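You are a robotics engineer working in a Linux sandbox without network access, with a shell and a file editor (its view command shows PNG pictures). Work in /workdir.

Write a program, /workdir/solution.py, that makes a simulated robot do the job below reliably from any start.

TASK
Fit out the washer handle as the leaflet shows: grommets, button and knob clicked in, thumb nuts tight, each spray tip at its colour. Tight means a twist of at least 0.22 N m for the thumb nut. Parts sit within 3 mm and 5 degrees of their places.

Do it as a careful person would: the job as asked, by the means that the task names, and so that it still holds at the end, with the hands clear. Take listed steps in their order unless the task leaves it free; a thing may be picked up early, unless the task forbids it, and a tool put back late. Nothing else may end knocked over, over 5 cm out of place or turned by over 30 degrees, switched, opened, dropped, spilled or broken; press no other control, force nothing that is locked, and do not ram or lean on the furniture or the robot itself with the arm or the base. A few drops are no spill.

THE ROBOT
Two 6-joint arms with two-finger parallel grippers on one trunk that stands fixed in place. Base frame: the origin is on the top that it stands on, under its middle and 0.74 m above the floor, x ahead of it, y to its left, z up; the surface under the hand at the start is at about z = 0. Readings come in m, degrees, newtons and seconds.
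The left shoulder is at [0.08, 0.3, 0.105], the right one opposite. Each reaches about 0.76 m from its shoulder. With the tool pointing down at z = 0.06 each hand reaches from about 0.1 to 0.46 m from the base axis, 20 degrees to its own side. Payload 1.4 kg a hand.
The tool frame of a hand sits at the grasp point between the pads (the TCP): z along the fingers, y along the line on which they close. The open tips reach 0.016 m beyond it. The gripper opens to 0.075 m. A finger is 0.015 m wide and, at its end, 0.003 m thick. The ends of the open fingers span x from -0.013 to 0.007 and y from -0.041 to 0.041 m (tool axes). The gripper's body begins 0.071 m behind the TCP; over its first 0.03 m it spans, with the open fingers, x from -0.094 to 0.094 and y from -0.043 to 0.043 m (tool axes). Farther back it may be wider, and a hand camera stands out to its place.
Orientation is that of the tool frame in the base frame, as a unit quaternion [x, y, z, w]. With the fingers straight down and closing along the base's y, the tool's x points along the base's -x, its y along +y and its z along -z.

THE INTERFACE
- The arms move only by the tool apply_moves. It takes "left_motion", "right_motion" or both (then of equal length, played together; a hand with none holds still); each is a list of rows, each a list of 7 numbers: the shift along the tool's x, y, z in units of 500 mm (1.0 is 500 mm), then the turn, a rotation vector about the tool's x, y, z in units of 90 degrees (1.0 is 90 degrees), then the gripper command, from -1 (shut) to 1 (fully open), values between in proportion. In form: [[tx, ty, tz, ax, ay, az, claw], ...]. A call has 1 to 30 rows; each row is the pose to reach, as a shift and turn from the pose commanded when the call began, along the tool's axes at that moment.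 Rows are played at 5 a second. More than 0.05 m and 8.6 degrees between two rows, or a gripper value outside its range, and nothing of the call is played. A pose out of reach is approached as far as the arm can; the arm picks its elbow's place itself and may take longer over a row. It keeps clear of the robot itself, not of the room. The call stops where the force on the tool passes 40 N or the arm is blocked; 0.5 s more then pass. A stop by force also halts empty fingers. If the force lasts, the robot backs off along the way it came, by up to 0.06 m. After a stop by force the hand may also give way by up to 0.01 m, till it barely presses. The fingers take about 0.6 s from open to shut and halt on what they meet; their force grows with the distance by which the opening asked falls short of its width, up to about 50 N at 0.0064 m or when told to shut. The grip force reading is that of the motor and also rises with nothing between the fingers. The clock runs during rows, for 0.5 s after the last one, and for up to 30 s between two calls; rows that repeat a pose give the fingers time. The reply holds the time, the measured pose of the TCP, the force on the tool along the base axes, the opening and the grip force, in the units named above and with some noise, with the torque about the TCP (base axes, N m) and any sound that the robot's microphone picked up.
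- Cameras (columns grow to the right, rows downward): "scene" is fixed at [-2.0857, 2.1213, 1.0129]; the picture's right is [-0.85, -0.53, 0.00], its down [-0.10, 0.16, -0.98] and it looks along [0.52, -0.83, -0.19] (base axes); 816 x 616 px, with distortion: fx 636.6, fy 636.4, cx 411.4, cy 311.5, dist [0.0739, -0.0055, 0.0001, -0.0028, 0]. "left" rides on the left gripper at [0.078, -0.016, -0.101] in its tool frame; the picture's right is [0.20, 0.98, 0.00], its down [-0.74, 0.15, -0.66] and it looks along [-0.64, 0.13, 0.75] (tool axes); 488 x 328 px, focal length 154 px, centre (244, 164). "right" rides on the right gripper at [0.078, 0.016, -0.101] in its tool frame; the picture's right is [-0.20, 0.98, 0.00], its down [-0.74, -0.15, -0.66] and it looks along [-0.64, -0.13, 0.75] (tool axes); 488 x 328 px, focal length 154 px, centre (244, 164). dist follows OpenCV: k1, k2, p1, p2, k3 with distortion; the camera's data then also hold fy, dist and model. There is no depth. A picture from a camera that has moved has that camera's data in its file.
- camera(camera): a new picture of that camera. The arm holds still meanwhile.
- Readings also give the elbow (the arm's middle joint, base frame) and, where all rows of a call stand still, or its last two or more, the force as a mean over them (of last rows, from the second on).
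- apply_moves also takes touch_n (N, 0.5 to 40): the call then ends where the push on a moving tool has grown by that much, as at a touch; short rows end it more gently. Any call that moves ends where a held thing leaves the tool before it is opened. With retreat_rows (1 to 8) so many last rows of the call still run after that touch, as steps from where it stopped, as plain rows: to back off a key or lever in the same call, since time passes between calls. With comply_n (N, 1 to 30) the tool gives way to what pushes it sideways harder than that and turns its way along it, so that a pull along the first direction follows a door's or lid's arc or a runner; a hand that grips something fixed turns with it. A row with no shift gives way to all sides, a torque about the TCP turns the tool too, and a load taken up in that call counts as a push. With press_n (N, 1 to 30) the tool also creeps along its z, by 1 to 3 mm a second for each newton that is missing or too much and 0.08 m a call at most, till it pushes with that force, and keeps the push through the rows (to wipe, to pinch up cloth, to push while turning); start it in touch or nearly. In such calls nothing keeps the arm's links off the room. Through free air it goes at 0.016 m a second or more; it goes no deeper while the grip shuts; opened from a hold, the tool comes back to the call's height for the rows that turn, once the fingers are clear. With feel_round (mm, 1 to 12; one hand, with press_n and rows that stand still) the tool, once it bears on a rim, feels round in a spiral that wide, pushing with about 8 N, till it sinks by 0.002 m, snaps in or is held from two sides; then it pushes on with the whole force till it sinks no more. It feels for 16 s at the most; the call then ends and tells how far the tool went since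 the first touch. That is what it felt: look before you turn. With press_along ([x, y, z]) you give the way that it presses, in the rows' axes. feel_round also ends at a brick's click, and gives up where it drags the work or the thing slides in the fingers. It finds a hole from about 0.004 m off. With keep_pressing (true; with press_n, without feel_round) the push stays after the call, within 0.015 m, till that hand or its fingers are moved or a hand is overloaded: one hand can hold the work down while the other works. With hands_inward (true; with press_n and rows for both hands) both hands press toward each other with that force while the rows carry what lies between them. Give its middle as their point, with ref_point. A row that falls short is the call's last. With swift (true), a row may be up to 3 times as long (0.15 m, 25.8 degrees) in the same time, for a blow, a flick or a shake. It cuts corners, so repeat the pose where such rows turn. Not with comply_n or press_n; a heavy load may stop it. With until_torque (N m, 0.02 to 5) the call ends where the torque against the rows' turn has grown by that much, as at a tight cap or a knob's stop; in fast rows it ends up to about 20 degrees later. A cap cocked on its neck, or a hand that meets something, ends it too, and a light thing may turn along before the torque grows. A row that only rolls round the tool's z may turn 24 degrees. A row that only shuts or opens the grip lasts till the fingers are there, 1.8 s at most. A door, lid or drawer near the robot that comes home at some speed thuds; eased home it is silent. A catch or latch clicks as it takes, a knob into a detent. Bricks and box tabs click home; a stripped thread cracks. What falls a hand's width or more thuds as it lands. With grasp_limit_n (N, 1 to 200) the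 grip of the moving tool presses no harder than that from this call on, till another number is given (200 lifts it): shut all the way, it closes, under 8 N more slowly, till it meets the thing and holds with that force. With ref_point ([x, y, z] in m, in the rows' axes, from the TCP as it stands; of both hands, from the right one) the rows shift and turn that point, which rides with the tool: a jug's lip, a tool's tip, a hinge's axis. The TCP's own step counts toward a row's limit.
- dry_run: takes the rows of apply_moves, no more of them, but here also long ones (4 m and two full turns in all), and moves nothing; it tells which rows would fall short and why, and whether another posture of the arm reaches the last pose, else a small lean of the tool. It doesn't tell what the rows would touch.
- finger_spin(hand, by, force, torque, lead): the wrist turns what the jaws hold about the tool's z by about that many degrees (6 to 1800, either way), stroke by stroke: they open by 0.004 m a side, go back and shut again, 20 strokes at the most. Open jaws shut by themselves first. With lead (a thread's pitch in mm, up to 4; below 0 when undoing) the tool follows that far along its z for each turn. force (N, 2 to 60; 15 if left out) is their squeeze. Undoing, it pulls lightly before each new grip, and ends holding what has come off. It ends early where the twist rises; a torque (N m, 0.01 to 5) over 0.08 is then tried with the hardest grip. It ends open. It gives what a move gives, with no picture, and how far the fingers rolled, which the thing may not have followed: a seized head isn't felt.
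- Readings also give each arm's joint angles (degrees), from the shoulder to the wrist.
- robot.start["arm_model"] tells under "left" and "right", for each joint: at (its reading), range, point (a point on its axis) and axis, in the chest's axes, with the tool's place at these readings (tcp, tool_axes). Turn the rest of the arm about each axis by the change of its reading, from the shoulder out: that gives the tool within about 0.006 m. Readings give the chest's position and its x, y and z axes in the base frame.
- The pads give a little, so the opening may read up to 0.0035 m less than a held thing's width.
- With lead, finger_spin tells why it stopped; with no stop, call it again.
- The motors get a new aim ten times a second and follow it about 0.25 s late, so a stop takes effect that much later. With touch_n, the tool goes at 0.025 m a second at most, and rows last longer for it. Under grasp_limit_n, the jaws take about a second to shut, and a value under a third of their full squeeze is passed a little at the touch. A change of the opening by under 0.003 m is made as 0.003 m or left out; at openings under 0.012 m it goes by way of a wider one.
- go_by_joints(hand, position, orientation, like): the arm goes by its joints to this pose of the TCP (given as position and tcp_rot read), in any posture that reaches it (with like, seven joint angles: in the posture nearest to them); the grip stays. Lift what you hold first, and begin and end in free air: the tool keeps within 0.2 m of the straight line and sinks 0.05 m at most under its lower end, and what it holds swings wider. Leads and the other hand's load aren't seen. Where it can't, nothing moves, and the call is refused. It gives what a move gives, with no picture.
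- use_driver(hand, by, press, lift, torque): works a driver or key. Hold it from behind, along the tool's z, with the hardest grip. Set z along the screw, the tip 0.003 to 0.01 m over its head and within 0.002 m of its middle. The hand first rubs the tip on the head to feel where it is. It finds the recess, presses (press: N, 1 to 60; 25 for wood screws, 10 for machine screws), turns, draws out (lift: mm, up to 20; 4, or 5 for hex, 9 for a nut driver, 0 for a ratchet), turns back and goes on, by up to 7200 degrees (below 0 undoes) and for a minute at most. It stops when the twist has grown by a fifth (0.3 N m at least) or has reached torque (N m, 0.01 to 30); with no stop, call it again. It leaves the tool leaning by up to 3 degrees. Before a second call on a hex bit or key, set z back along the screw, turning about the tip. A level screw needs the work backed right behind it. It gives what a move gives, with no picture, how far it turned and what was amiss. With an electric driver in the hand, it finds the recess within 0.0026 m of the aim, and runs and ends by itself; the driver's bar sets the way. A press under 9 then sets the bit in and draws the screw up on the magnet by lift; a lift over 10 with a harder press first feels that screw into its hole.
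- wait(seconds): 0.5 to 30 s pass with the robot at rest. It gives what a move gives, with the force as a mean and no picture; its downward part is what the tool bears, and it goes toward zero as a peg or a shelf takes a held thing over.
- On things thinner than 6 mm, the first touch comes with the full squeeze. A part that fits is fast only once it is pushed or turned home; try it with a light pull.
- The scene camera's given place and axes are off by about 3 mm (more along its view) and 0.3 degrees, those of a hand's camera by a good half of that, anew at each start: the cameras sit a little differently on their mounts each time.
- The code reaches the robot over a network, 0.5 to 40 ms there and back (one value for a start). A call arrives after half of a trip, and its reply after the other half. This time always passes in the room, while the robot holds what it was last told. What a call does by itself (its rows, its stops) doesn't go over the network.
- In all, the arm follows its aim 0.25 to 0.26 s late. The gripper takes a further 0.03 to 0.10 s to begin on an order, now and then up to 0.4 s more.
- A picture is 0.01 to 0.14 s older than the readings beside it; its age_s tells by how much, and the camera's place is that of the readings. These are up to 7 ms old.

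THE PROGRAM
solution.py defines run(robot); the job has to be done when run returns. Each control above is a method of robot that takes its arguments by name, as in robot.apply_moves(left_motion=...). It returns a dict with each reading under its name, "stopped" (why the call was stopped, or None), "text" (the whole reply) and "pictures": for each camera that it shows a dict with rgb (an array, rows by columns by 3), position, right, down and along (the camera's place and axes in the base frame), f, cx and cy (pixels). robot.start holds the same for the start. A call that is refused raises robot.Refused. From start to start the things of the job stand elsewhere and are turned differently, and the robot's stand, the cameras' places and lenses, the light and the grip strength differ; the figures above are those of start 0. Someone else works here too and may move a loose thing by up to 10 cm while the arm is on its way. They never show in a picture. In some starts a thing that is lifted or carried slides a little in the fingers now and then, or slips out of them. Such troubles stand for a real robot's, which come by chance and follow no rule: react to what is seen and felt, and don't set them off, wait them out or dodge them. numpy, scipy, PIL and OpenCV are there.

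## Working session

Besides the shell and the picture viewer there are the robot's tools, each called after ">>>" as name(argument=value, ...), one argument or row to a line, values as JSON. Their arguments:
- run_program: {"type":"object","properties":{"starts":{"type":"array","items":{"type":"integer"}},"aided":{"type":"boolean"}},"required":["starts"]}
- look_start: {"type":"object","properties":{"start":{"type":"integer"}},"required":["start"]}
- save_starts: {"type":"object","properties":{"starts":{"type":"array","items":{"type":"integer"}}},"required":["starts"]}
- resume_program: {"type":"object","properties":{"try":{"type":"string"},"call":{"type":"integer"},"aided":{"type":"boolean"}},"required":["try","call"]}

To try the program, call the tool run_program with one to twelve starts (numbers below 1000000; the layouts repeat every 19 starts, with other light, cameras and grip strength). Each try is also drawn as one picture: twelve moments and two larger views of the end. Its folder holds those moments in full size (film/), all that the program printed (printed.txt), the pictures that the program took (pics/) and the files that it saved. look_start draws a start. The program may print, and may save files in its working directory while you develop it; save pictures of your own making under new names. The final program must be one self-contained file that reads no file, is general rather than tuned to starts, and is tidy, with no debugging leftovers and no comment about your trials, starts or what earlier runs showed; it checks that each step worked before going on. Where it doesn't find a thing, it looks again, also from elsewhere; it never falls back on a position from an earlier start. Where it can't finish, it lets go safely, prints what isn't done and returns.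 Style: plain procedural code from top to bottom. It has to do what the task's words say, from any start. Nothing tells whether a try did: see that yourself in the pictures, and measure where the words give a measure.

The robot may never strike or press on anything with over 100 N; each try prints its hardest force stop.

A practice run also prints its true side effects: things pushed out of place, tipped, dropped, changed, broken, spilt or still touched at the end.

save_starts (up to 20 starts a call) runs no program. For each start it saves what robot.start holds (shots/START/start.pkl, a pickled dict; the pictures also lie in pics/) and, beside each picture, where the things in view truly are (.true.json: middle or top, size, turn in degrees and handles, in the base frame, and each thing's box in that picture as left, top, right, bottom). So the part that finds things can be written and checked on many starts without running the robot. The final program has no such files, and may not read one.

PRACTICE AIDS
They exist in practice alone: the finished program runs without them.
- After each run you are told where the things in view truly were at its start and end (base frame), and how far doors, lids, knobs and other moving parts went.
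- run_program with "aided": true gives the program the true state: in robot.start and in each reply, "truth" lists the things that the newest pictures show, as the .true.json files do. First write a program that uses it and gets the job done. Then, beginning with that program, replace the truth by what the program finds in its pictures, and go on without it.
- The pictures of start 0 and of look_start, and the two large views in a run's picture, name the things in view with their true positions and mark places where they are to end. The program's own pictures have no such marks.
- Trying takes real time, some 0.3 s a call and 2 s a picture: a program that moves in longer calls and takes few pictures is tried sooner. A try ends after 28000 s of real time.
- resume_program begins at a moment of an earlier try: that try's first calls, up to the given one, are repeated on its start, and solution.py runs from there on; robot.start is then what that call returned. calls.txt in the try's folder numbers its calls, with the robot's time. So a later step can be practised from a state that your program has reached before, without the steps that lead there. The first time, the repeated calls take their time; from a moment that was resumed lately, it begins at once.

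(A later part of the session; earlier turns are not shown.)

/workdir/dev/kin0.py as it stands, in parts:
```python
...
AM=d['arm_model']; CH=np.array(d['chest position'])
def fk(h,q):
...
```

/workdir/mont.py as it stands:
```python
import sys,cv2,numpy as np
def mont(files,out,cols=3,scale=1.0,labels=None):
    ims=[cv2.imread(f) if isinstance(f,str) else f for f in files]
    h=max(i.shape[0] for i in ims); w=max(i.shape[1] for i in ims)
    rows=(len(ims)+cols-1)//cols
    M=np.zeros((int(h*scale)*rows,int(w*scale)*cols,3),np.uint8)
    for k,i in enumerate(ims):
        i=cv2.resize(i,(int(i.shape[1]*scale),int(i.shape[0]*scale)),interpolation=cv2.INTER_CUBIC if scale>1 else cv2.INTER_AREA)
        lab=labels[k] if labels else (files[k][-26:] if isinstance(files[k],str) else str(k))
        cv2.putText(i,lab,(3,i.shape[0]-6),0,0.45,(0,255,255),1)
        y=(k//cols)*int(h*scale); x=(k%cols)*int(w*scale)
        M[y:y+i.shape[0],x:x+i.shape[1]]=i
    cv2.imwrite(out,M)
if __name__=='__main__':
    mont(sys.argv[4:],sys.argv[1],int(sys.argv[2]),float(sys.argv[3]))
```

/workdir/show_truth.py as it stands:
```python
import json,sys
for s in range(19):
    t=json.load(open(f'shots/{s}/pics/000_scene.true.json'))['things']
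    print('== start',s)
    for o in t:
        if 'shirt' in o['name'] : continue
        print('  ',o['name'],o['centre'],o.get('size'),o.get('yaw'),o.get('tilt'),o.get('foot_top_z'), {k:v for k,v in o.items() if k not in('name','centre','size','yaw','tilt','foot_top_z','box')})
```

View /tmp/m.png

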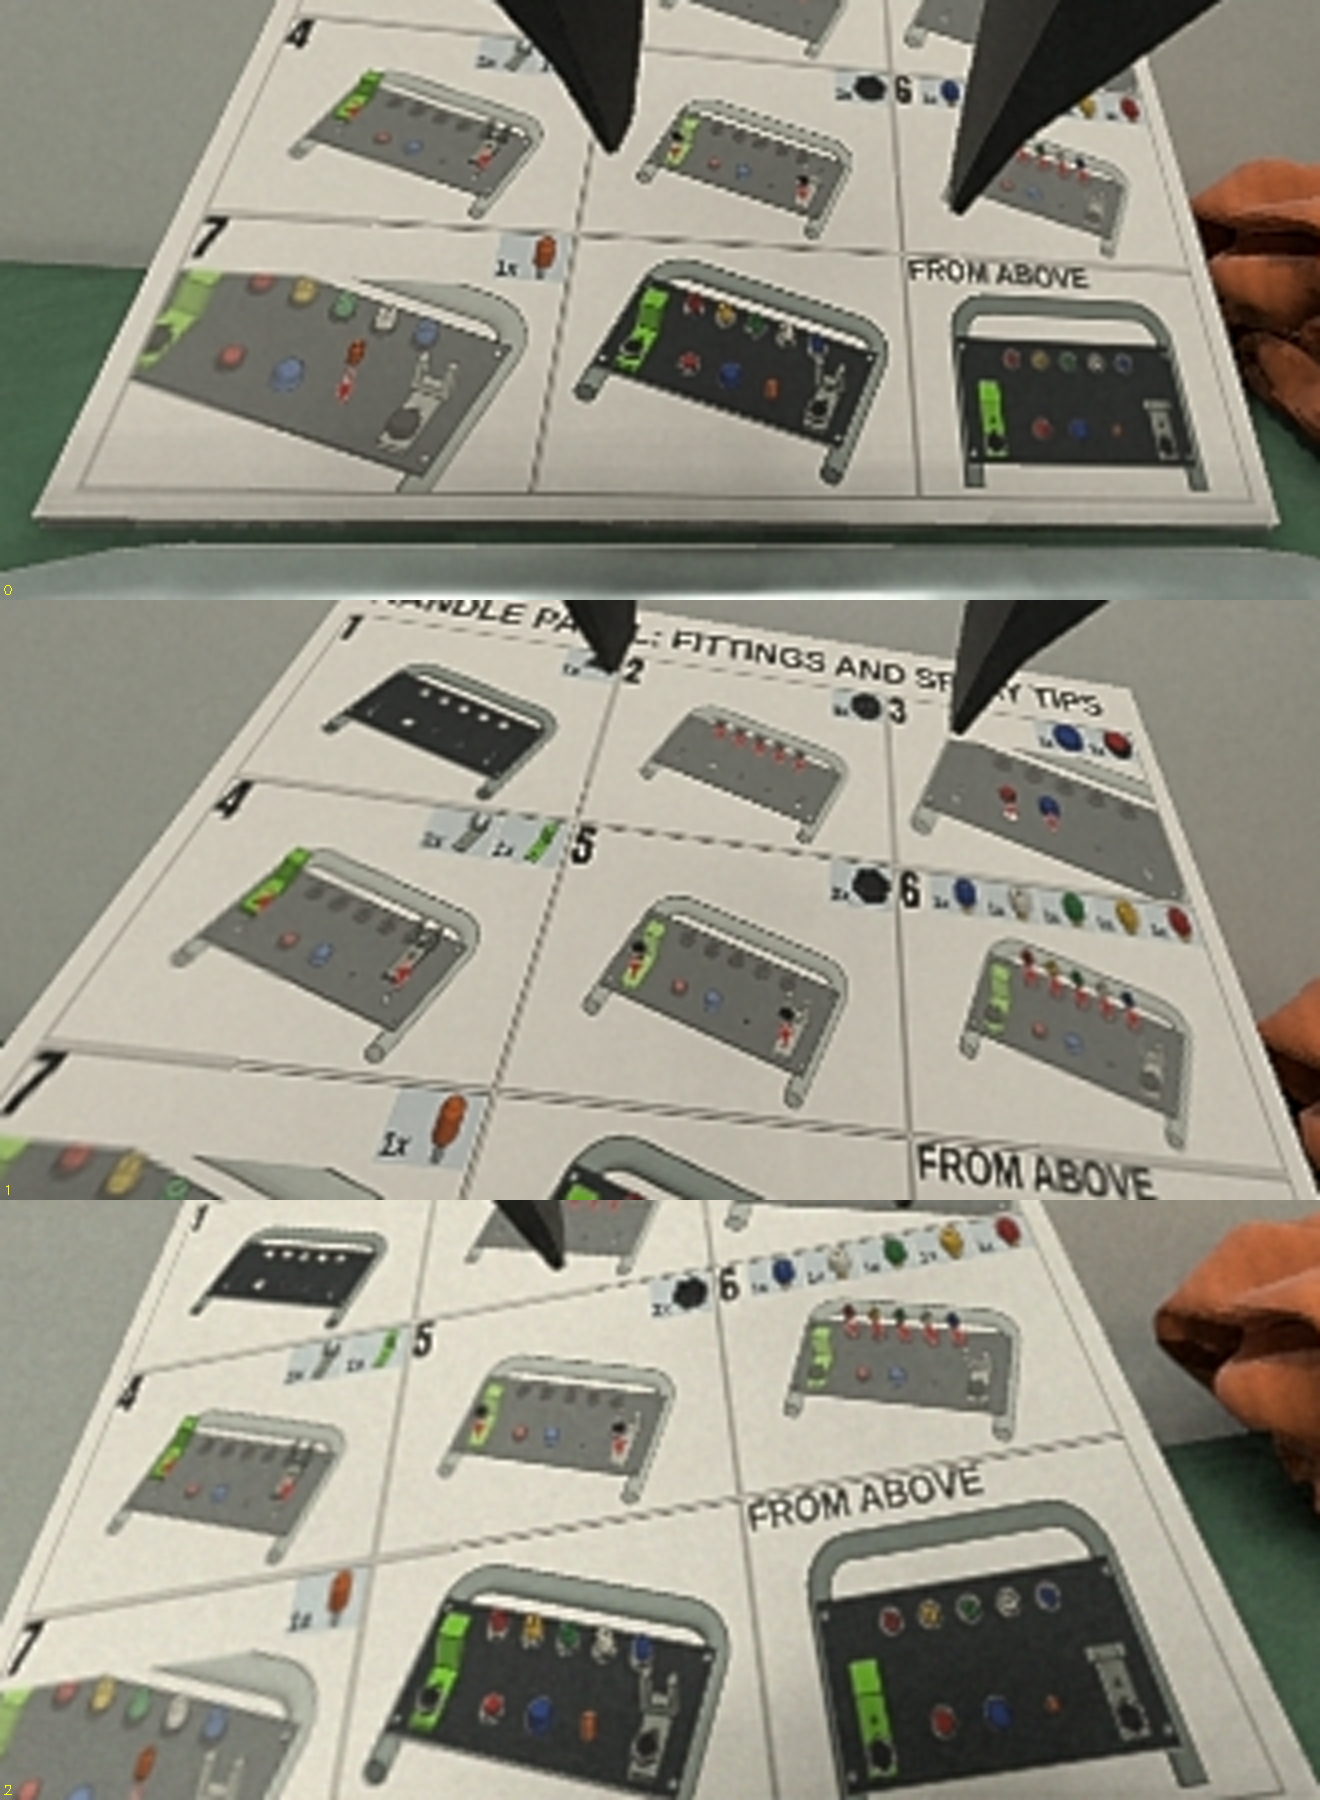

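```bash
cd /workdir
cat > dev/k1.py <<'E'
import sys; sys.path.insert(0,'/workdir/dev')
from kin0 import *
np.set_printoptions(precision=4,suppress=True,linewidth=200)
for s in (0,1,4):
  d=pickle.load(open(f'/workdir/shots/{s}/start.pkl','rb'))
  import kin0; kin0.AM=AM=d['arm_model']
  for h in ('left','right'):
    m=AM[h]; q=np.array([0,0,0,90,90,90,0.])
    R=np.eye(3); t=np.zeros(3)
    print(s,h)
    for i in range(7):
        a=np.array(m['axis'][i]); 
        if not a.any(): continue
        a=a/np.linalg.norm(a); p=np.array(m['point'][i])
        print('  ',i,R@p+t,R@a)
        Ri=Rot.from_rotvec(a*np.radians(q[i]-m['at'][i])).as_matrix()
        t=t+R@(p-Ri@p); R=R@Ri
    print('   tcp',R@np.array(m['tcp'])+t,(R@np.array(m['tool_axes']).T).ravel())
L=pickle.load(open('/workdir/runs/004_start1/log.pkl','rb'))
kin0.AM=L[0][1]['arm_model']
for e in L[1:]:
    r=e[2]
    if e[0]=='apply_moves':
        h='left' if 'left_motion' in e[1] else 'right'
        p,R=fk(h,r[h+'_joint angles']); print(h,(p-r[h+'_position'])*1000,np.degrees(Rot.from_matrix(R.T@Rot.from_quat(r[h+'_tcp_rot']).as_matrix()).as_rotvec()),r[h+'_ft_force'])
        P=np.array(r[h+'_position']); 
    else:
        c=r['pictures'][h]; C=np.c_[c['right'],c['down'],c['along']]
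        print('      cam',R.T@(c['position']-P),(R.T@C).T.ravel())
E
python3 dev/k1.py
```

```text
0 left
   0 [ 0.06    0.3    -0.0409] [ 0.  0. -1.]
   1 [0.08 0.3  0.  ] [-0.0001  1.      0.    ]
   3 [0.0799 0.3    0.264 ] [-0.0001  1.     -0.    ]
   4 [0.325 0.3   0.324] [-0.0001  1.     -0.    ]
   5 [0.3645 0.3    0.25  ] [ 1.      0.0001 -0.0001]
   6 [0.325  0.3    0.2147] [0.0001 0.     1.    ]
   tcp [0.281  0.3    0.0837] [-1.     -0.0001 -0.0001 -0.0001  1.     -0.      0.0001 -0.0001 -1.    ]
0 right
   0 [ 0.06   -0.3    -0.0409] [0. 0. 1.]
   1 [ 0.08 -0.3   0.  ] [0.0001 1.     0.    ]
   3 [ 0.08   -0.2999  0.2641] [ 0.0001  1.     -0.    ]
   4 [ 0.3249 -0.3     0.3241] [ 0.0001  1.     -0.    ]
   5 [ 0.3645 -0.3     0.2501] [-1.      0.     -0.0002]
   6 [ 0.325  -0.3     0.2147] [ 0.0002  0.0001 -1.    ]
   tcp [ 0.281  -0.3     0.0837] [-1.      0.      0.0002 -0.      1.      0.0001 -0.0001  0.     -1.    ]
1 left
   0 [ 0.06    0.3    -0.0409] [ 0.  0. -1.]
   1 [0.08 0.3  0.  ] [0. 1. 0.]
   3 [0.08   0.3    0.2641] [ 0.  1. -0.]
   4 [0.325 0.3   0.324] [ 0.  1. -0.]
   5 [0.3644 0.3    0.25  ] [ 1.     -0.      0.0001]
   6 [0.325  0.3    0.2147] [-0.0001  0.      1.    ]
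   tcp [0.281  0.3    0.0837] [-1.     -0.0001  0.0001  0.      1.     -0.     -0.     -0.     -1.    ]
1 right
   0 [ 0.06   -0.3    -0.0409] [0. 0. 1.]
   1 [ 0.08 -0.3   0.  ] [-0.0001  1.      0.    ]
   3 [ 0.08   -0.3     0.2641] [-0.0001  1.     -0.    ]
   4 [ 0.325 -0.3    0.324] [-0.0001  1.      0.    ]
   5 [ 0.3644 -0.3     0.25  ] [-1.     -0.0001  0.0001]
   6 [ 0.325  -0.3     0.2147] [-0.0001 -0.0001 -1.    ]
   tcp [ 0.2809 -0.3     0.0837] [-1.     -0.     -0.0001 -0.0001  1.     -0.0001  0.     -0.0001 -1.    ]
4 left
   0 [ 0.06    0.3    -0.0409] [ 0.  0. -1.]
   1 [0.08 0.3  0.  ] [-0.0001  1.      0.    ]
   3 [0.08  0.3   0.264] [-0.0001  1.      0.    ]
   4 [0.3249 0.3    0.3241] [-0.0001  1.      0.    ]
   5 [0.3645 0.3    0.25  ] [ 1.      0.0001 -0.    ]
   6 [0.325  0.3001 0.2148] [0. 0. 1.]
   tcp [0.281  0.3001 0.0837] [-1.     -0.0001 -0.     -0.0001  1.     -0.      0.     -0.     -1.    ]
4 right
   0 [ 0.06   -0.3    -0.0409] [0. 0. 1.]
   1 [ 0.08 -0.3   0.  ] [-0.  1.  0.]
   3 [ 0.0799 -0.2999  0.264 ] [-0.  1. -0.]
   4 [ 0.325 -0.3    0.324] [-0.  1.  0.]
   5 [ 0.3645 -0.3     0.25  ] [-1.     -0.      0.0001]
   6 [ 0.325  -0.3     0.2147] [ 0.  0. -1.]
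   tcp [ 0.2809 -0.2999  0.0837] [-1.      0.      0.      0.0001  1.      0.      0.0001  0.     -1.    ]
left [0.4406 0.1556 0.2764] [0.0451 0.0885 0.002 ] [4.8, 0.5, 3.0]
      cam [ 0.078  -0.0159 -0.1013] [ 0.2022  0.9793  0.0001 -0.7389  0.1526 -0.6562 -0.6427  0.1327  0.7546]
left [ 0.3576  0.0291 -0.2621] [-0.0386  0.0334 -0.1216] [5.5, -2.0, 2.3]
      cam [ 0.0779 -0.0159 -0.1013] [ 0.2035  0.9791 -0.0004 -0.7374  0.1529 -0.658  -0.6441  0.1341  0.7531]
left [-0.0728 -0.3191 -0.2063] [-0.0748 -0.0317 -0.0471] [0.6, 1.6, -1.0]
      cam [ 0.0783 -0.016  -0.1016] [ 0.2028  0.9792 -0.0004 -0.7375  0.1524 -0.6579 -0.6442  0.1336  0.7532]
left [ 0.1233 -0.3691 -0.14  ] [ 0.0106 -0.0156 -0.0144] [-3.8, 3.4, -4.4]
      cam [ 0.078  -0.0161 -0.1013] [ 0.2031  0.9792 -0.0006 -0.7379  0.1526 -0.6575 -0.6438  0.134   0.7535]
left [ 0.2078  0.3246 -0.0565] [ 0.0387 -0.0357  0.0448] [0.0, -0.1, 2.0]
      cam [ 0.0782 -0.0157 -0.1016] [ 0.2015  0.9795  0.001  -0.7377  0.1525 -0.6576 -0.6443  0.1317  0.7534]
left [0.2454 0.2464 0.3745] [ 0.1184 -0.0119  0.0326] [3.6, -1.9, 1.0]
      cam [ 0.0783 -0.0156 -0.1016] [ 0.2013  0.9795  0.0009 -0.7388  0.1523 -0.6564 -0.6432  0.1315  0.7544]
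left [ 0.1684  0.1429 -0.0265] [-0.0392  0.0422  0.0086] [-4.6, 4.2, -3.2]
      cam [ 0.0782 -0.0157 -0.1013] [ 0.2021  0.9794 -0.0002 -0.7383  0.1521 -0.6571 -0.6435  0.133   0.7538]
left [ 0.077   0.3665 -0.4948] [ 0.0099 -0.0613  0.0361] [-3.4, -1.5, -3.6]
      cam [ 0.0781 -0.0154 -0.1005] [ 0.201   0.9796  0.001  -0.7374  0.152  -0.658  -0.6449  0.1316  0.753 ]
left [-0.294   0.0931  0.0326] [-0.0362 -0.0834  0.0555] [3.0, 1.6, 1.5]
      cam [ 0.078  -0.015  -0.1011] [ 0.2015  0.9795  0.0006 -0.7379  0.1521 -0.6574 -0.6443  0.132   0.7535]
right [ 0.1444  0.1159 -0.2696] [ 0.0491 -0.0977 -0.051 ] [5.4, 2.6, 2.9]
      cam [ 0.0779  0.0167 -0.101 ] [-0.2036  0.9791 -0.0003 -0.7378 -0.1535 -0.6573 -0.6436 -0.1335  0.7536]
right [ 0.2913 -0.0307 -0.0167] [-0.0279  0.0687  0.0075] [2.9, 0.2, 3.1]
      cam [ 0.0774  0.0165 -0.1013] [-0.203   0.9792 -0.0003 -0.7383 -0.1533 -0.657  -0.6434 -0.1331  0.7539]
right [-0.249   0.2833 -0.1589] [ 0.0607 -0.0782  0.0137] [-4.1, -4.6, -2.8]
      cam [ 0.0777  0.0166 -0.1012] [-0.2038  0.979   0.0009 -0.7377 -0.153  -0.6576 -0.6436 -0.1346  0.7534]
right [-0.3929  0.535   0.1338] [ 0.0064  0.0778 -0.0216] [4.2, 5.6, 3.3]
      cam [ 0.0775  0.0167 -0.1013] [-0.2026  0.9793  0.002  -0.738  -0.1513 -0.6576 -0.6437 -0.1347  0.7534]
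right [0.2243 0.1553 0.2936] [-0.0001  0.1362 -0.0757] [-0.4, -0.3, 0.7]
      cam [ 0.0775  0.0165 -0.1013] [-0.2017  0.9794  0.0013 -0.7387 -0.1513 -0.657  -0.6432 -0.1334  0.7539]
```

```bash
cd /workdir; cat > dev/b1.py <<'E'
import numpy as np, pickle, os, time
from scipy.spatial.transform import Rotation as Rot
np.set_printoptions(precision=4,suppress=True,linewidth=200)
SIDE={'left':1,'right':-1}
DOWN=np.diag([-1.,1,-1])
def rx(a): c,s=np.cos(a),np.sin(a); return np.array([[1,0,0],[0,c,-s],[0,s,c]])
def ry(a): c,s=np.cos(a),np.sin(a); return np.array([[c,0,s],[0,1,0],[-s,0,c]])
def rz(a): c,s=np.cos(a),np.sin(a); return np.array([[c,-s,0],[s,c,0],[0,0,1]])
def ori(yaw,pitch=0,roll=0):
    return rz(np.radians(yaw))@ry(-np.radians(pitch))@rx(np.radians(roll))@DOWN
def angles(h,q):
    s=SIDE[h]; return np.radians([-s*q[0],q[1],q[3]-90,q[4]-90,s*(q[5]-90),s*q[6]])
def chain(h,a):
    R0=rz(a[0]); p0=np.array([0.06,0.3*SIDE[h],0.105]); p1=p0+R0@[0.02,0,0]
    R1=R0@ry(a[1]); p2=p1+R1@[0,0,0.264]
    R2=R1@ry(a[2]); p3=p2+R2@[0.245,0,0.06]
    R3=R2@ry(a[3]); p4=p3+R3@[0,0,-0.074]
    R4=R3@rx(a[4]); R5=R4@rz(a[5])
    tcp=p4+R5@[-0.044,0,-0.1663]
    return np.array([p0,p1,p2,p3,p4,p4]),np.array([R0[:,2],R1[:,1],R2[:,1],R3[:,1],R4[:,0],R5[:,2]]),tcp,R5@DOWN
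def fk(h,a):
    return chain(h,a)[2:]
def limits(h):
    lo=np.radians([-173 if h=='left' else -148,-88,-88,-178,-88,-118]); hi=np.radians([148 if h=='left' else 173,118,85,-2,88,118]); return lo,hi
def ik(h,p,R):
    R5=R@DOWN; w=p-R5@[-0.044,0,-0.1663]-[0.06,0.3*SIDE[h],0.105]
    a0=np.arctan2(w[1],w[0]); M=rz(-a0)@R5
    a4=np.arcsin(-M[1,2]); s=np.arctan2(M[0,2],M[2,2]); a5=np.arctan2(M[1,0],M[1,1])
    x=np.hypot(w[0],w[1])-0.02+0.074*np.sin(s); z=w[2]+0.074*np.cos(s)
    l1,l2=0.264,np.hypot(0.245,0.06); d=np.hypot(x,z)
    if d>l1+l2-1e-4 or d<0.05: return None
    a1=np.arctan2(x,z)-np.arccos((l1*l1+d*d-l2*l2)/(2*l1*d))
    a2=np.pi-np.arccos((l1*l1+l2*l2-d*d)/(2*l1*l2))-np.arctan2(0.245,0.06)
    return np.array([a0,a1,a2,s-a1-a2,a4,a5])
def margin(h,p,R):
    a=ik(h,np.array(p),R)
    if a is None: return -99
    lo,hi=limits(h); lo[2]=np.radians(-62)
    return np.degrees(min((a-lo).min(),(hi-a).min()))
LOG=[]
class S: pass
def init(robot):
    S.robot=robot; S.last=robot.start; S.grip={'left':1.0,'right':1.0}; S.cmd={}
    LOG.append(('start',{},robot.start,0))
def pose(h):
    return np.array(S.last[h+'_position']),Rot.from_quat(S.last[h+'_tcp_rot']).as_matrix()
def call(name,**k):
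    t=time.time()
    r=getattr(S.robot,name)(**k); S.last=(r if 'left_position' in r else S.last); LOG.append((name,k,r,time.time()-t,dict(S.cmd))); return r
def anchor(h,p=None,R=None):
    if p is None: p,R=pose(h)
    S.cmd[h]=(np.array(p),R)
    return call('go_by_joints',hand=h,position=[float(v) for v in p],orientation=[float(v) for v in Rot.from_matrix(R).as_quat()])
def rows_to(h,way,step=0.04,turn=8,hold=0):
    p0,R0=S.cmd[h]; pa,Ra=p0,R0; rows=[]
    for p,R in way:
        p=np.array(p); w=Rot.from_matrix(Ra.T@R).as_rotvec()
        n=int(max(1,np.ceil(np.linalg.norm(p-pa)/step),np.ceil(np.degrees(np.linalg.norm(w))/turn)))
        for i in range(1,n+1):
            Ri=Ra@Rot.from_rotvec(w*i/n).as_matrix()
            rows.append([float(v) for v in np.r_[R0.T@(pa+(p-pa)*i/n-p0)/0.5,Rot.from_matrix(R0.T@Ri).as_rotvec()/(np.pi/2),S.grip[h]]])
        pa,Ra=p,R
    S.cmd[h]=(pa,Ra)
    return rows+[rows[-1]]*hold
def goto(h,p,R=None,grip=None,step=0.04,turn=8,hold=0,**k):
    if grip is not None: S.grip[h]=grip
    if R is None: R=S.cmd[h][1]
    rows=rows_to(h,[(p,R)],step,turn,hold)
    return call('apply_moves',**{h+'_motion':rows},**k)
def snap(h):
    return call('camera',camera=h)
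def dump(name='log.pkl'):
    pickle.dump(LOG,open(name,'wb'))
def truth(name):
    for e in LOG[::-1]:
        t=e[2].get('truth')
        if t:
            t=t['things'] if isinstance(t,dict) else t
            o=[x for x in t if x['name']==name]
            if o: return o
    return []
E
cat > dev/e2.py <<'E'
import sys; sys.path.insert(0,'/workdir/dev')
from b1 import *
def run(robot):
    init(robot); t0=time.time()
    rng=np.random.default_rng(int(abs(robot.start['pictures']['scene']['position'][0])*1e4))
    try:
        c=np.array(truth('washer handle')[0]['centre'])
        for h in ('left','right'): anchor(h,np.array([0.36,0.3*SIDE[h],0.15]),ori(0,5))
        for h in ('left','right'):
            o='left' if h=='right' else 'right'
            s=SIDE[h]
            goto(o,[0.25,-0.5*s,0.16],ori(-40*s,10))
            # board survey
            for x,y,yaw in [(0.32,0.38,0),(0.2,0.38,0),(0.1,0.40,0.0),(0.36,0.28,0)]:
                p=np.array([x,c[1]+s*y,0.15]); az=np.degrees(np.arctan2(p[1]-0.3*s,max(p[0]-0.06,0.1)))
                if np.hypot(p[0]-0.06,p[1]-0.3*s)<0.14: continue
                R=ori(az/2,8)
                if margin(h,p,R)>1:
                    goto(h,p,R,hold=2); snap(h)
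            n=0
            while n<22:
                p=c+[rng.uniform(-0.15,0.07),rng.uniform(-0.2,0.2),0]; p[2]=rng.uniform(0.10,0.16)
                az=np.degrees(np.arctan2(p[1]-0.3*s,p[0]-0.06))
                R=ori(az+rng.uniform(-70,70),rng.uniform(-15,30),rng.uniform(-10,10))
                look=p+R@[0.078,0,-0.101]; d=R@[-0.35,0,0.93]; look=look+d*(0.04-look[2])/d[2]
                if abs(look[0]-c[0]+0.02)>0.09 or abs(look[1]-c[1])>0.16 or margin(h,p,R)<3 or np.hypot(p[0]-0.06,p[1]-0.3*s)<0.16: continue
                n+=1
                r=goto(h,p,R,hold=2); snap(h)
                if r['stopped']: print(r['text']); anchor(h,p,R)
            goto(h,[0.3,0.3*s,0.16],ori(0,10))
    finally:
        dump(); print('real',time.time()-t0)
E
cp dev/e2.py solution.py; python3 -c "
import sys; sys.path.insert(0,'dev')
from b1 import *
a=np.radians([20,10,5,-30,15,40]); p,R=fk('left',a); print(np.degrees(ik('left',p,R)))
print(fk('left',angles('left',[16.4, 6.1, 0.0, 89.0, 61.2, 89.7, 0.9]))[0],fk('right',angles('right',[43.4, 19.1, 0.0, 79.0, 30.4, 116.6, 17.4]))[0])
L=pickle.load(open('runs/004_start1/log.pkl','rb')); print(str(L[2][2]['truth'])[:600])
"
```

```text
[ 20.  10.   5. -30.  15.  40.]
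[0.3989 0.1986 0.1678] [0.4737 0.005  0.2042]
[{'name': 'washer handle', 'centre': [0.339, 0.09, 0.037], 'size': [0.414, 0.287, 0.061], 'yaw': -90.0, 'tilt': 0, 'foot_top_z': [0.006, 0.067]}, {'name': 'spray tip', 'centre': [0.325, -0.296, 0.029], 'size': [0.021, 0.021, 0.034], 'yaw': -104.0, 'tilt': 0, 'foot_top_z': [0.012, 0.046]}, {'name': 'spray tip', 'centre': [0.408, -0.229, 0.033], 'size': [0.021, 0.021, 0.034], 'yaw': 10.0, 'tilt': 3, 'foot_top_z': [0.015, 0.05]}, {'name': 'spray tip', 'centre': [0.131, -0.238, 0.017], 'size': [0.021, 0.021, 0.034], 'yaw': 179.0, 'tilt': 0, 'foot_top_z': [0.0, 0.034]}, {'name': 'spray tip', 'centr
```

>>> run_program(
  starts=[1,0,3,8],
  aided=true,
)

```text
start 1: the program ran to its end; ended at 132 s after 108 calls; force stops 0; side effects: none; picture: runs/005_start1/film.png
truly, at the start (base frame, m): washer handle middle [0.339, 0.09, 0.037], turned -90.0 degrees; spray tip middle [0.325, -0.296, 0.029], turned -104.0 degrees; spray tip middle [0.408, -0.229, 0.033], turned 10.0 degrees; spray tip middle [0.131, -0.238, 0.017], turned 179.0 degrees; spray tip middle [0.36, -0.25, 0.033], turned -90.0 degrees; spray tip middle [0.262, -0.229, 0.033], turned -50.0 degrees; hose hook middle [0.152, 0.416, 0.035], turned 71.0 degrees; gun holder middle [0.383, 0.35, 0.038], turned -90.0 degrees; tip cleaner middle [0.393, -0.295, 0.033], turned 14.0 degrees; grommet middle [0.219, -0.145, 0.02], turned -176.0 degrees; grommet middle [0.308, -0.211, 0.02], turned -176.0 degrees; grommet middle [0.335, -0.17, 0.02], turned -90.0 degrees; grommet middle [0.395, -0.17, 0.02], turned -90.0 degrees; grommet middle [0.438, -0.173, 0.02], turned -15.0 degrees; thumb nut middle [0.26, 0.511, 0.021], turned 60.0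 degrees; thumb nut middle [0.301, 0.44, 0.021], turned -27.0 degrees
truly, at the end (base frame, m): washer handle middle [0.339, 0.09, 0.037], turned -90.0 degrees; spray tip middle [0.325, -0.296, 0.029], turned -104.0 degrees; spray tip middle [0.408, -0.229, 0.033], turned 10.0 degrees; spray tip middle [0.131, -0.238, 0.017], turned 179.0 degrees; spray tip middle [0.36, -0.25, 0.033], turned -90.0 degrees; spray tip middle [0.262, -0.229, 0.033], turned -50.0 degrees; hose hook middle [0.152, 0.416, 0.035], turned 71.0 degrees; gun holder middle [0.383, 0.35, 0.038], turned -90.0 degrees; tip cleaner middle [0.393, -0.295, 0.033], turned 14.0 degrees; grommet middle [0.219, -0.145, 0.02], turned -176.0 degrees; grommet middle [0.308, -0.211, 0.02], turned -176.0 degrees; grommet middle [0.335, -0.17, 0.02], turned -90.0 degrees; grommet middle [0.395, -0.17, 0.02], turned -90.0 degrees; grommet middle [0.438, -0.173, 0.02], turned -15.0 degrees; thumb nut middle [0.26, 0.511, 0.021], turned 60.0 degrees; thumb nut middle [0.301, 0.44, 0.021], turned -27.0 degrees
real 130.52248287200928

start 0: the program ran to its end; ended at 129 s after 108 calls; force stops 0; side effects: none; picture: runs/005_start0/film.png
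truly, at the start (base frame, m): washer handle middle [0.289, 0.24, 0.037], turned -90.0 degrees; spray tip middle [0.36, -0.1, 0.033], turned -90.0 degrees; spray tip middle [0.341, -0.137, 0.029], turned 57.0 degrees; spray tip middle [0.21, -0.1, 0.033], turned -90.0 degrees; hose hook middle [0.07, 0.601, 0.016], turned -71.0 degrees; gun holder middle [0.246, 0.671, 0.039], turned -31.0 degrees; grommet middle [0.428, -0.066, 0.02], turned 51.0 degrees; thumb nut middle [0.177, 0.551, 0.021], turned 11.0 degrees; thumb nut middle [0.266, 0.553, 0.021], turned -134.0 degrees; stop button middle [0.361, 0.576, 0.024], turned 117.0 degrees; soap knob middle [0.406, 0.652, 0.021], turned 64.0 degrees; handle panel leaflet middle [0.563, 0.258, 0.133], turned -91.0 degrees; handle board middle [0.285, 0.24, 0.016], turned -90.0 degrees; orange t-shirt middle [0.566, -0.134, 0.046], its own corners (two of the hem, then the upper outer ends) [[0.468, -0.091, 0.002], [0.5, -0.11, 0.001], [0.47, -0.174, 0.03], [0.47, -0.159, 0.004]], the middle of its top edge [0.625, -0.155, 0.079], 12% lying open; folded orange t-shirt middle [0.143, -0.171, -0.17], turned -179.0 degrees; folded orange t-shirt middle [0.148, -0.165, -0.189], turned 179.0 degrees
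truly, at the end (base frame, m): washer handle middle [0.289, 0.24, 0.037], turned -90.0 degrees; spray tip middle [0.26, -0.1, 0.033], turned -90.0 degrees; spray tip middle [0.36, -0.1, 0.033], turned -90.0 degrees; spray tip middle [0.341, -0.137, 0.029], turned 57.0 degrees; spray tip middle [0.21, -0.1, 0.033], turned -90.0 degrees; hose hook middle [0.07, 0.601, 0.016], turned -71.0 degrees; gun holder middle [0.246, 0.671, 0.039], turned -31.0 degrees; tip cleaner middle [0.287, -0.061, 0.033], turned 85.0 degrees; grommet middle [0.345, -0.02, 0.02], turned -90.0 degrees; grommet middle [0.428, -0.066, 0.02], turned 51.0 degrees; thumb nut middle [0.177, 0.551, 0.021], turned 11.0 degrees; thumb nut middle [0.266, 0.553, 0.021], turned -134.0 degrees; stop button middle [0.361, 0.576, 0.024], turned 117.0 degrees; soap knob middle [0.406, 0.652, 0.021], turned 64.0 degrees; handle board middle [0.285, 0.24, 0.016], turned -90.0 degrees; orange t-shirt middle [0.566, -0.134, 0.046], its own corners (two of the hem, then the upper outer ends) [[0.468, -0.091, 0.002], [0.5, -0.11, 0.001], [0.47, -0.174, 0.03], [0.47, -0.159, 0.004]], the middle of its top edge [0.625, -0.155, 0.079], 12% lying open
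real 127.9272632598877

start 3: the program ran to its end; ended at 131 s after 106 calls; force stops 0; side effects: none; picture: runs/005_start3/film.png
truly, at the start (base frame, m): washer handle middle [0.339, -0.01, 0.037], turned -90.0 degrees; spray tip middle [0.296, -0.327, 0.032], turned 86.0 degrees; spray tip middle [0.41, -0.35, 0.033], turned -90.0 degrees; spray tip middle [0.36, -0.35, 0.033], turned -90.0 degrees; hose hook middle [0.253, 0.25, 0.04], turned -90.0 degrees; gun holder middle [0.403, 0.249, 0.038], turned 84.0 degrees; tip cleaner middle [0.383, -0.387, 0.033], turned 9.0 degrees; grommet middle [0.335, -0.27, 0.02], turned -90.0 degrees; grommet middle [0.395, -0.27, 0.02], turned -90.0 degrees; grommet middle [0.455, -0.27, 0.02], turned -90.0 degrees; thumb nut middle [0.15, 0.276, 0.009], turned 175.0 degrees; thumb nut middle [0.29, 0.33, 0.021], turned -90.0 degrees; stop button middle [0.31, 0.418, 0.024], turned -35.0 degrees; soap knob middle [0.425, 0.381, 0.021], turned -4.0 degrees; orange t-shirt middle [0.616, -0.384, 0.046], its own corners (two of the hem, then the upper outer ends) [[0.518, -0.341, 0.002], [0.55, -0.36, 0.001], [0.52, -0.424, 0.03], [0.52, -0.409, 0.004]], the middle of its top edge [0.675, -0.405, 0.079], 12% lying open; handle board middle [0.335, -0.01, 0.016], turned -90.0 degrees
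truly, at the end (base frame, m): washer handle middle [0.339, -0.01, 0.037], turned -90.0 degrees; spray tip middle [0.296, -0.327, 0.032], turned 86.0 degrees; spray tip middle [0.41, -0.35, 0.033], turned -90.0 degrees; spray tip middle [0.185, -0.302, 0.029], turned 92.0 degrees; spray tip middle [0.36, -0.35, 0.033], turned -90.0 degrees; spray tip middle [0.26, -0.35, 0.033], turned -90.0 degrees; hose hook middle [0.253, 0.25, 0.04], turned -90.0 degrees; gun holder middle [0.403, 0.249, 0.038], turned 84.0 degrees; tip cleaner middle [0.383, -0.387, 0.033], turned 9.0 degrees; grommet middle [0.155, -0.237, 0.008], turned 156.0 degrees; grommet middle [0.275, -0.282, 0.02], turned 22.0 degrees; grommet middle [0.335, -0.27, 0.02], turned -90.0 degrees; grommet middle [0.395, -0.27, 0.02], turned -90.0 degrees; grommet middle [0.455, -0.27, 0.02], turned -90.0 degrees; thumb nut middle [0.15, 0.276, 0.009], turned 175.0 degrees; thumb nut middle [0.29, 0.33, 0.021], turned -90.0 degrees
real 126.64772176742554

start 8: the program ran to its end; ended at 129 s after 108 calls; force stops 0; side effects: none; picture: runs/005_start8/film.png
truly, at the start (base frame, m): washer handle middle [0.337, 0.095, 0.037], turned -89.0 degrees; spray tip middle [0.318, -0.282, 0.029], turned -22.0 degrees; spray tip middle [0.447, -0.292, 0.029], turned 158.0 degrees; spray tip middle [0.213, -0.294, 0.029], turned 150.0 degrees; spray tip middle [0.361, -0.224, 0.033], turned -26.0 degrees; spray tip middle [0.262, -0.246, 0.033], turned -89.0 degrees; hose hook middle [0.269, 0.351, 0.04], turned -92.0 degrees; gun holder middle [0.486, 0.394, 0.038], turned 3.0 degrees; tip cleaner middle [0.413, -0.342, 0.021], turned 116.0 degrees; grommet middle [0.158,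 -0.174, 0.011], turned -147.0 degrees; grommet middle [0.267, -0.163, 0.02], turned -179.0 degrees; grommet middle [0.369, -0.184, 0.02], turned 175.0 degrees; grommet middle [0.419, -0.203, 0.02], turned -90.0 degrees; grommet middle [0.486, -0.154, 0.02], turned -159.0 degrees; thumb nut middle [0.151, 0.436, 0.009], turned 45.0 degrees; thumb nut middle [0.299, 0.466, 0.021], turned 128.0 degrees
truly, at the end (base frame, m): washer handle middle [0.337, 0.095, 0.037], turned -89.0 degrees; spray tip middle [0.318, -0.282, 0.029], turned -22.0 degrees; spray tip middle [0.447, -0.292, 0.029], turned 158.0 degrees; spray tip middle [0.213, -0.294, 0.029], turned 150.0 degrees; spray tip middle [0.361, -0.224, 0.033], turned -26.0 degrees; spray tip middle [0.262, -0.246, 0.033], turned -89.0 degrees; hose hook middle [0.269, 0.351, 0.04], turned -92.0 degrees; gun holder middle [0.486, 0.394, 0.038], turned 3.0 degrees; tip cleaner middle [0.413, -0.342, 0.021], turned 116.0 degrees; grommet middle [0.158, -0.174, 0.011], turned -147.0 degrees; grommet middle [0.267, -0.163, 0.02], turned -179.0 degrees; grommet middle [0.369, -0.184, 0.02], turned 175.0 degrees; grommet middle [0.419, -0.203, 0.02], turned -90.0 degrees; grommet middle [0.486, -0.154, 0.02], turned -159.0 degrees; thumb nut middle [0.151, 0.436, 0.009], turned 45.0 degrees; thumb nut middle [0.299, 0.466, 0.021], turned 128.0 degrees
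real 127.99456429481506
```

```bash
cd /workdir; cat > dev/data.py <<'E'
import sys; sys.path.insert(0,'/workdir/dev'); sys.path.insert(0,'/workdir')
from b1 import *
import cv2
from mont import mont
def views(run):
    L=pickle.load(open(f'/workdir/runs/{run}/log.pkl','rb')); out=[]; last=L[0][2]; prev=last
    for e in L[1:]:
        r=e[2]
        if 'left_position' in r: prev=last; last=r
        if e[0]=='camera':
            h=e[1]['camera']; c=r['pictures'][h]
            v=dict(h=h,rgb=c['rgb'],C=np.c_[c['right'],c['down'],c['along']],c=np.array(c['position']),f=c['f'],truth=r.get('truth'),run=run)
            if h!='scene': v.update(a=angles(h,last[h+'_joint angles']),aprev=angles(h,prev[h+'_joint angles']),read=last,cmd=e[4].get(h))
            out.append(v)
    return out
def up(rgb): return np.ascontiguousarray(rgb[::-1,::-1,::-1])
E
python3 -c "
import sys; sys.path.insert(0,'dev')
from data import *
V=views('005_start0')+views('005_start8')
L=[v for v in V[:52] if v['h']=='left']; R=[v for v in V[:52] if v['h']=='right']
mont([up(v['rgb']) for v in L[:6]+R[:6]],'/tmp/m.png',3,1.3)
"
```

```text
(no output)
```

View /tmp/m.png

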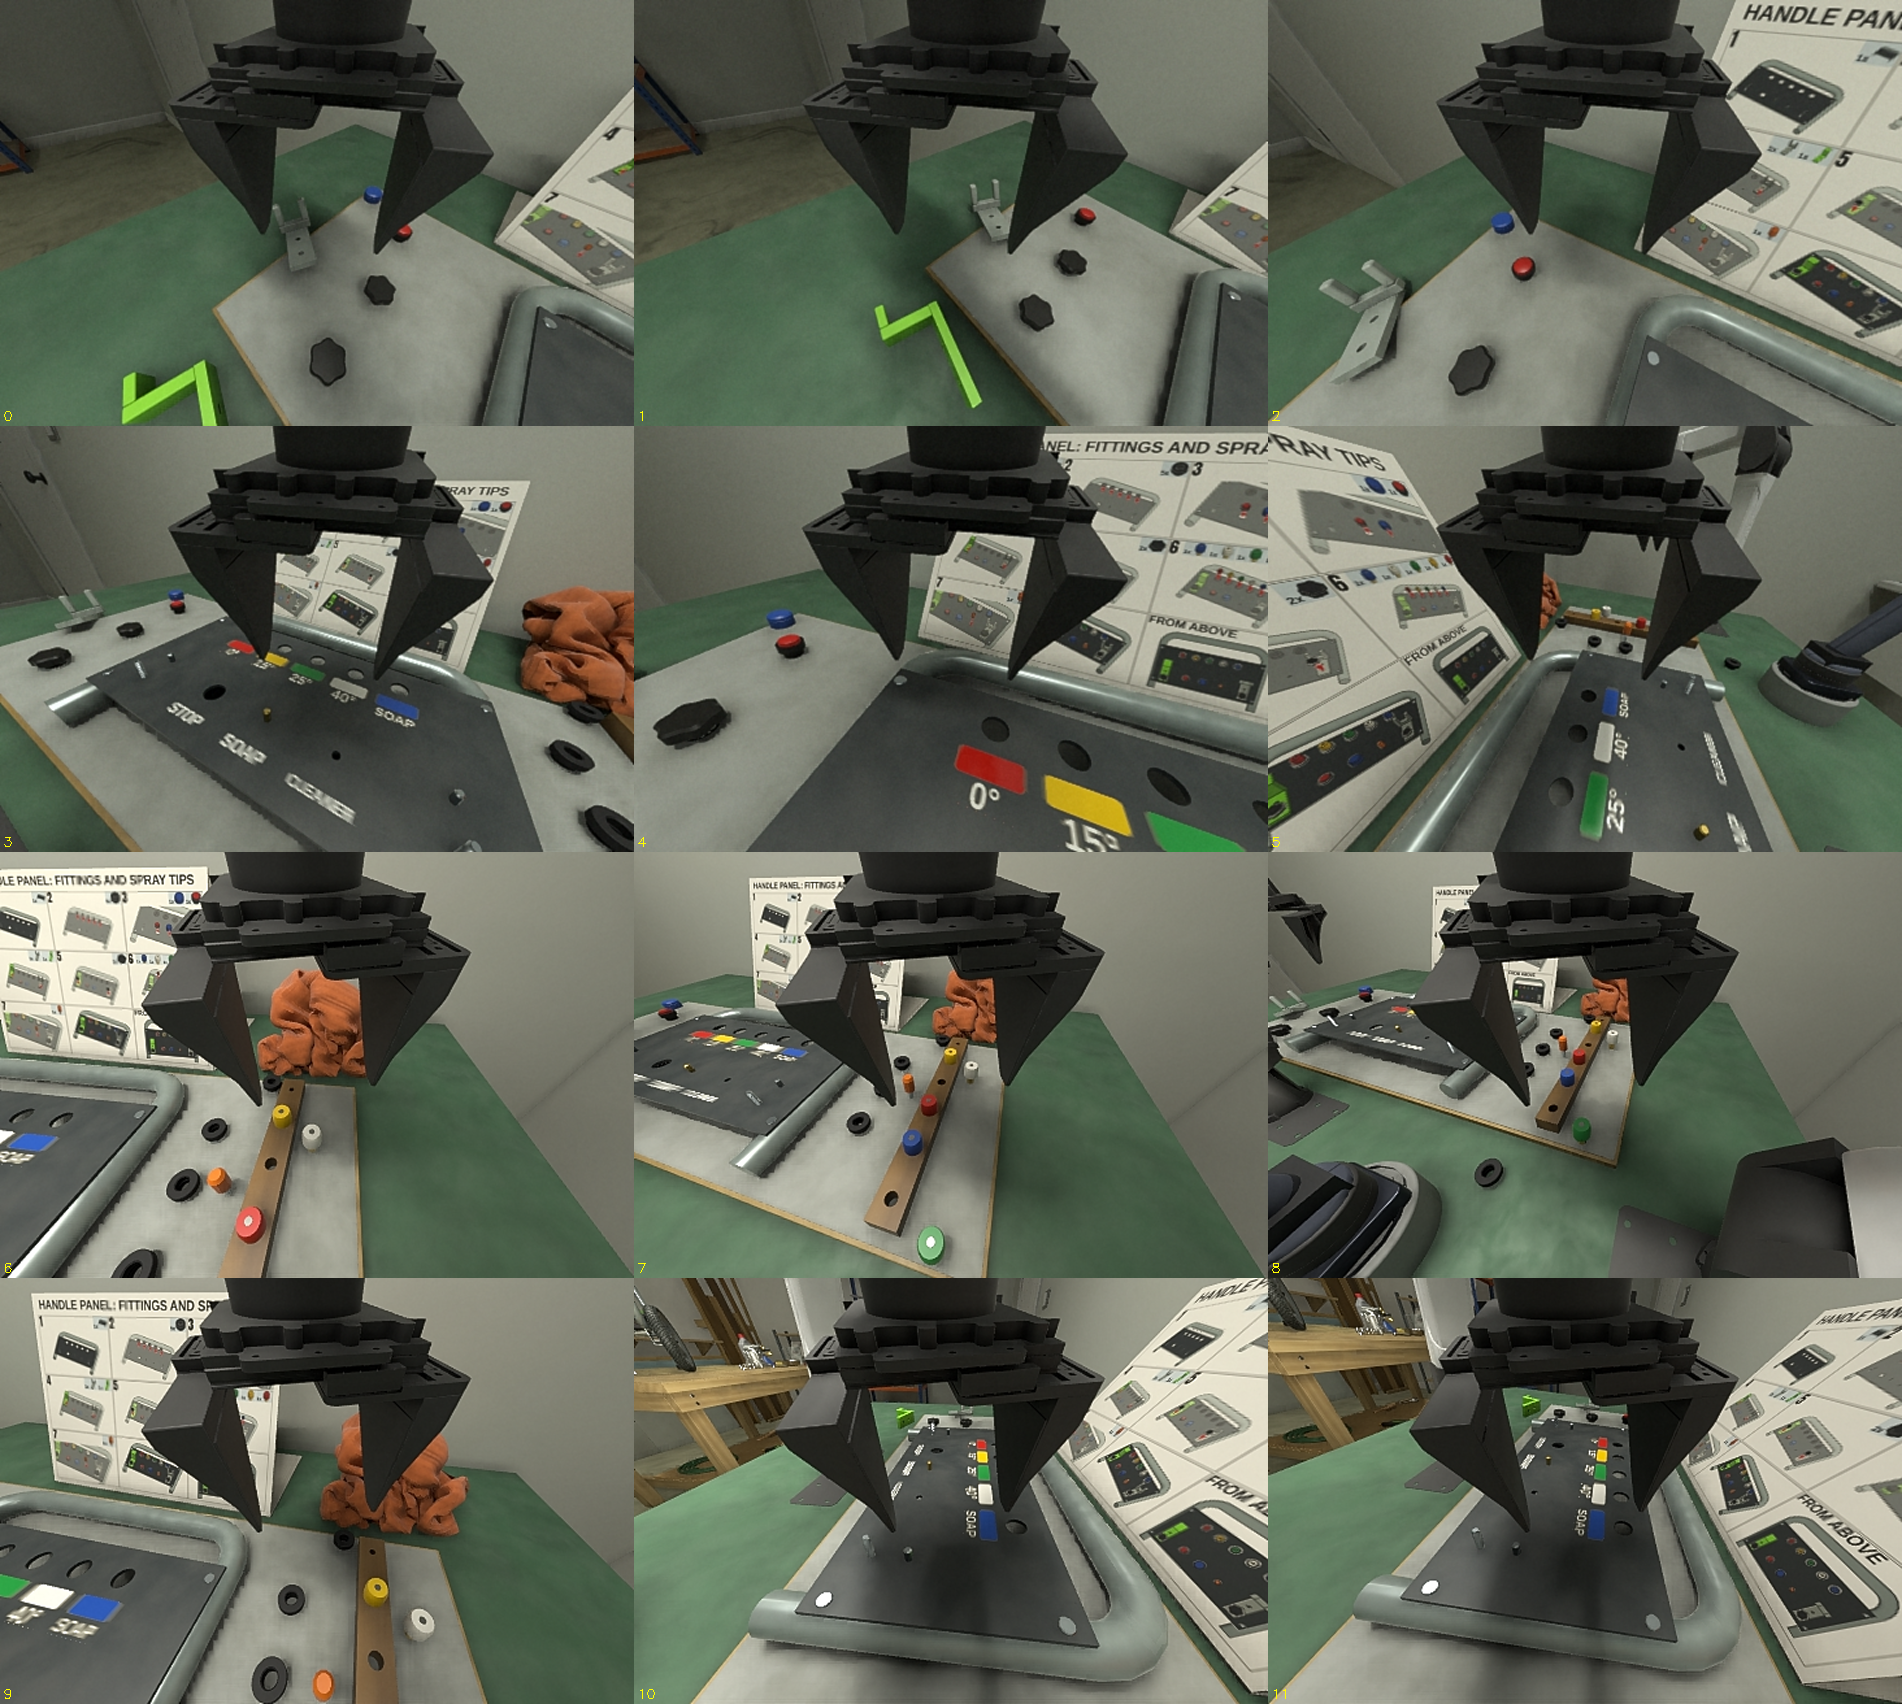

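```bash
cd /workdir; cat > dev/rect.py <<'E'
from data import *
def rect(v,c,z,res=0.0005,w=(0.15,0.22),C=None,cc=None):
    C=v['C'] if C is None else C; cc=v['c'] if cc is None else cc
    xs=np.arange(w[0],-w[0],-res); ys=np.arange(w[1],-w[1],-res)
    X,Y=np.meshgrid(xs,ys,indexing='ij'); P=np.stack([X+c[0],Y+c[1],X*0+z],-1)
    Q=(P-cc)@C; Z=np.maximum(Q[...,2],1e-3)
    return cv2.remap(v['rgb'][...,::-1].copy(),(Q[...,0]/Z*v['f']+243.5).astype('f4'),(Q[...,1]/Z*v['f']+163.5).astype('f4'),cv2.INTER_CUBIC)
if __name__=='__main__':
    V=views('005_start1')
    ims=[rect(v,(0.339,0.09),0.043,0.001) for v in V if v['h']=='left'][4:24]
    mont(ims,'/tmp/m.png',4,1)
    s=views('005_start8')
    d=pickle.load(open('/workdir/shots/8/start.pkl','rb'))['pictures']['scene']; print({k:v for k,v in d.items() if k!='rgb'})
E
cd dev; python3 rect.py
```

```text
{'position': array([-0.0934,  0.0134,  0.6299]), 'right': array([ 0.196 , -0.9806,  0.    ]), 'down': array([-0.8393, -0.1678, -0.5171]), 'along': array([ 0.507 ,  0.1014, -0.8559]), 'f': 389.4, 'cx': 411.4, 'cy': 311.5, 'fy': 389.2, 'dist': array([ 0.0739, -0.0055,  0.0001, -0.0028,  0.    ]), 'model': 'radial', 'age_s': 0.084}
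```

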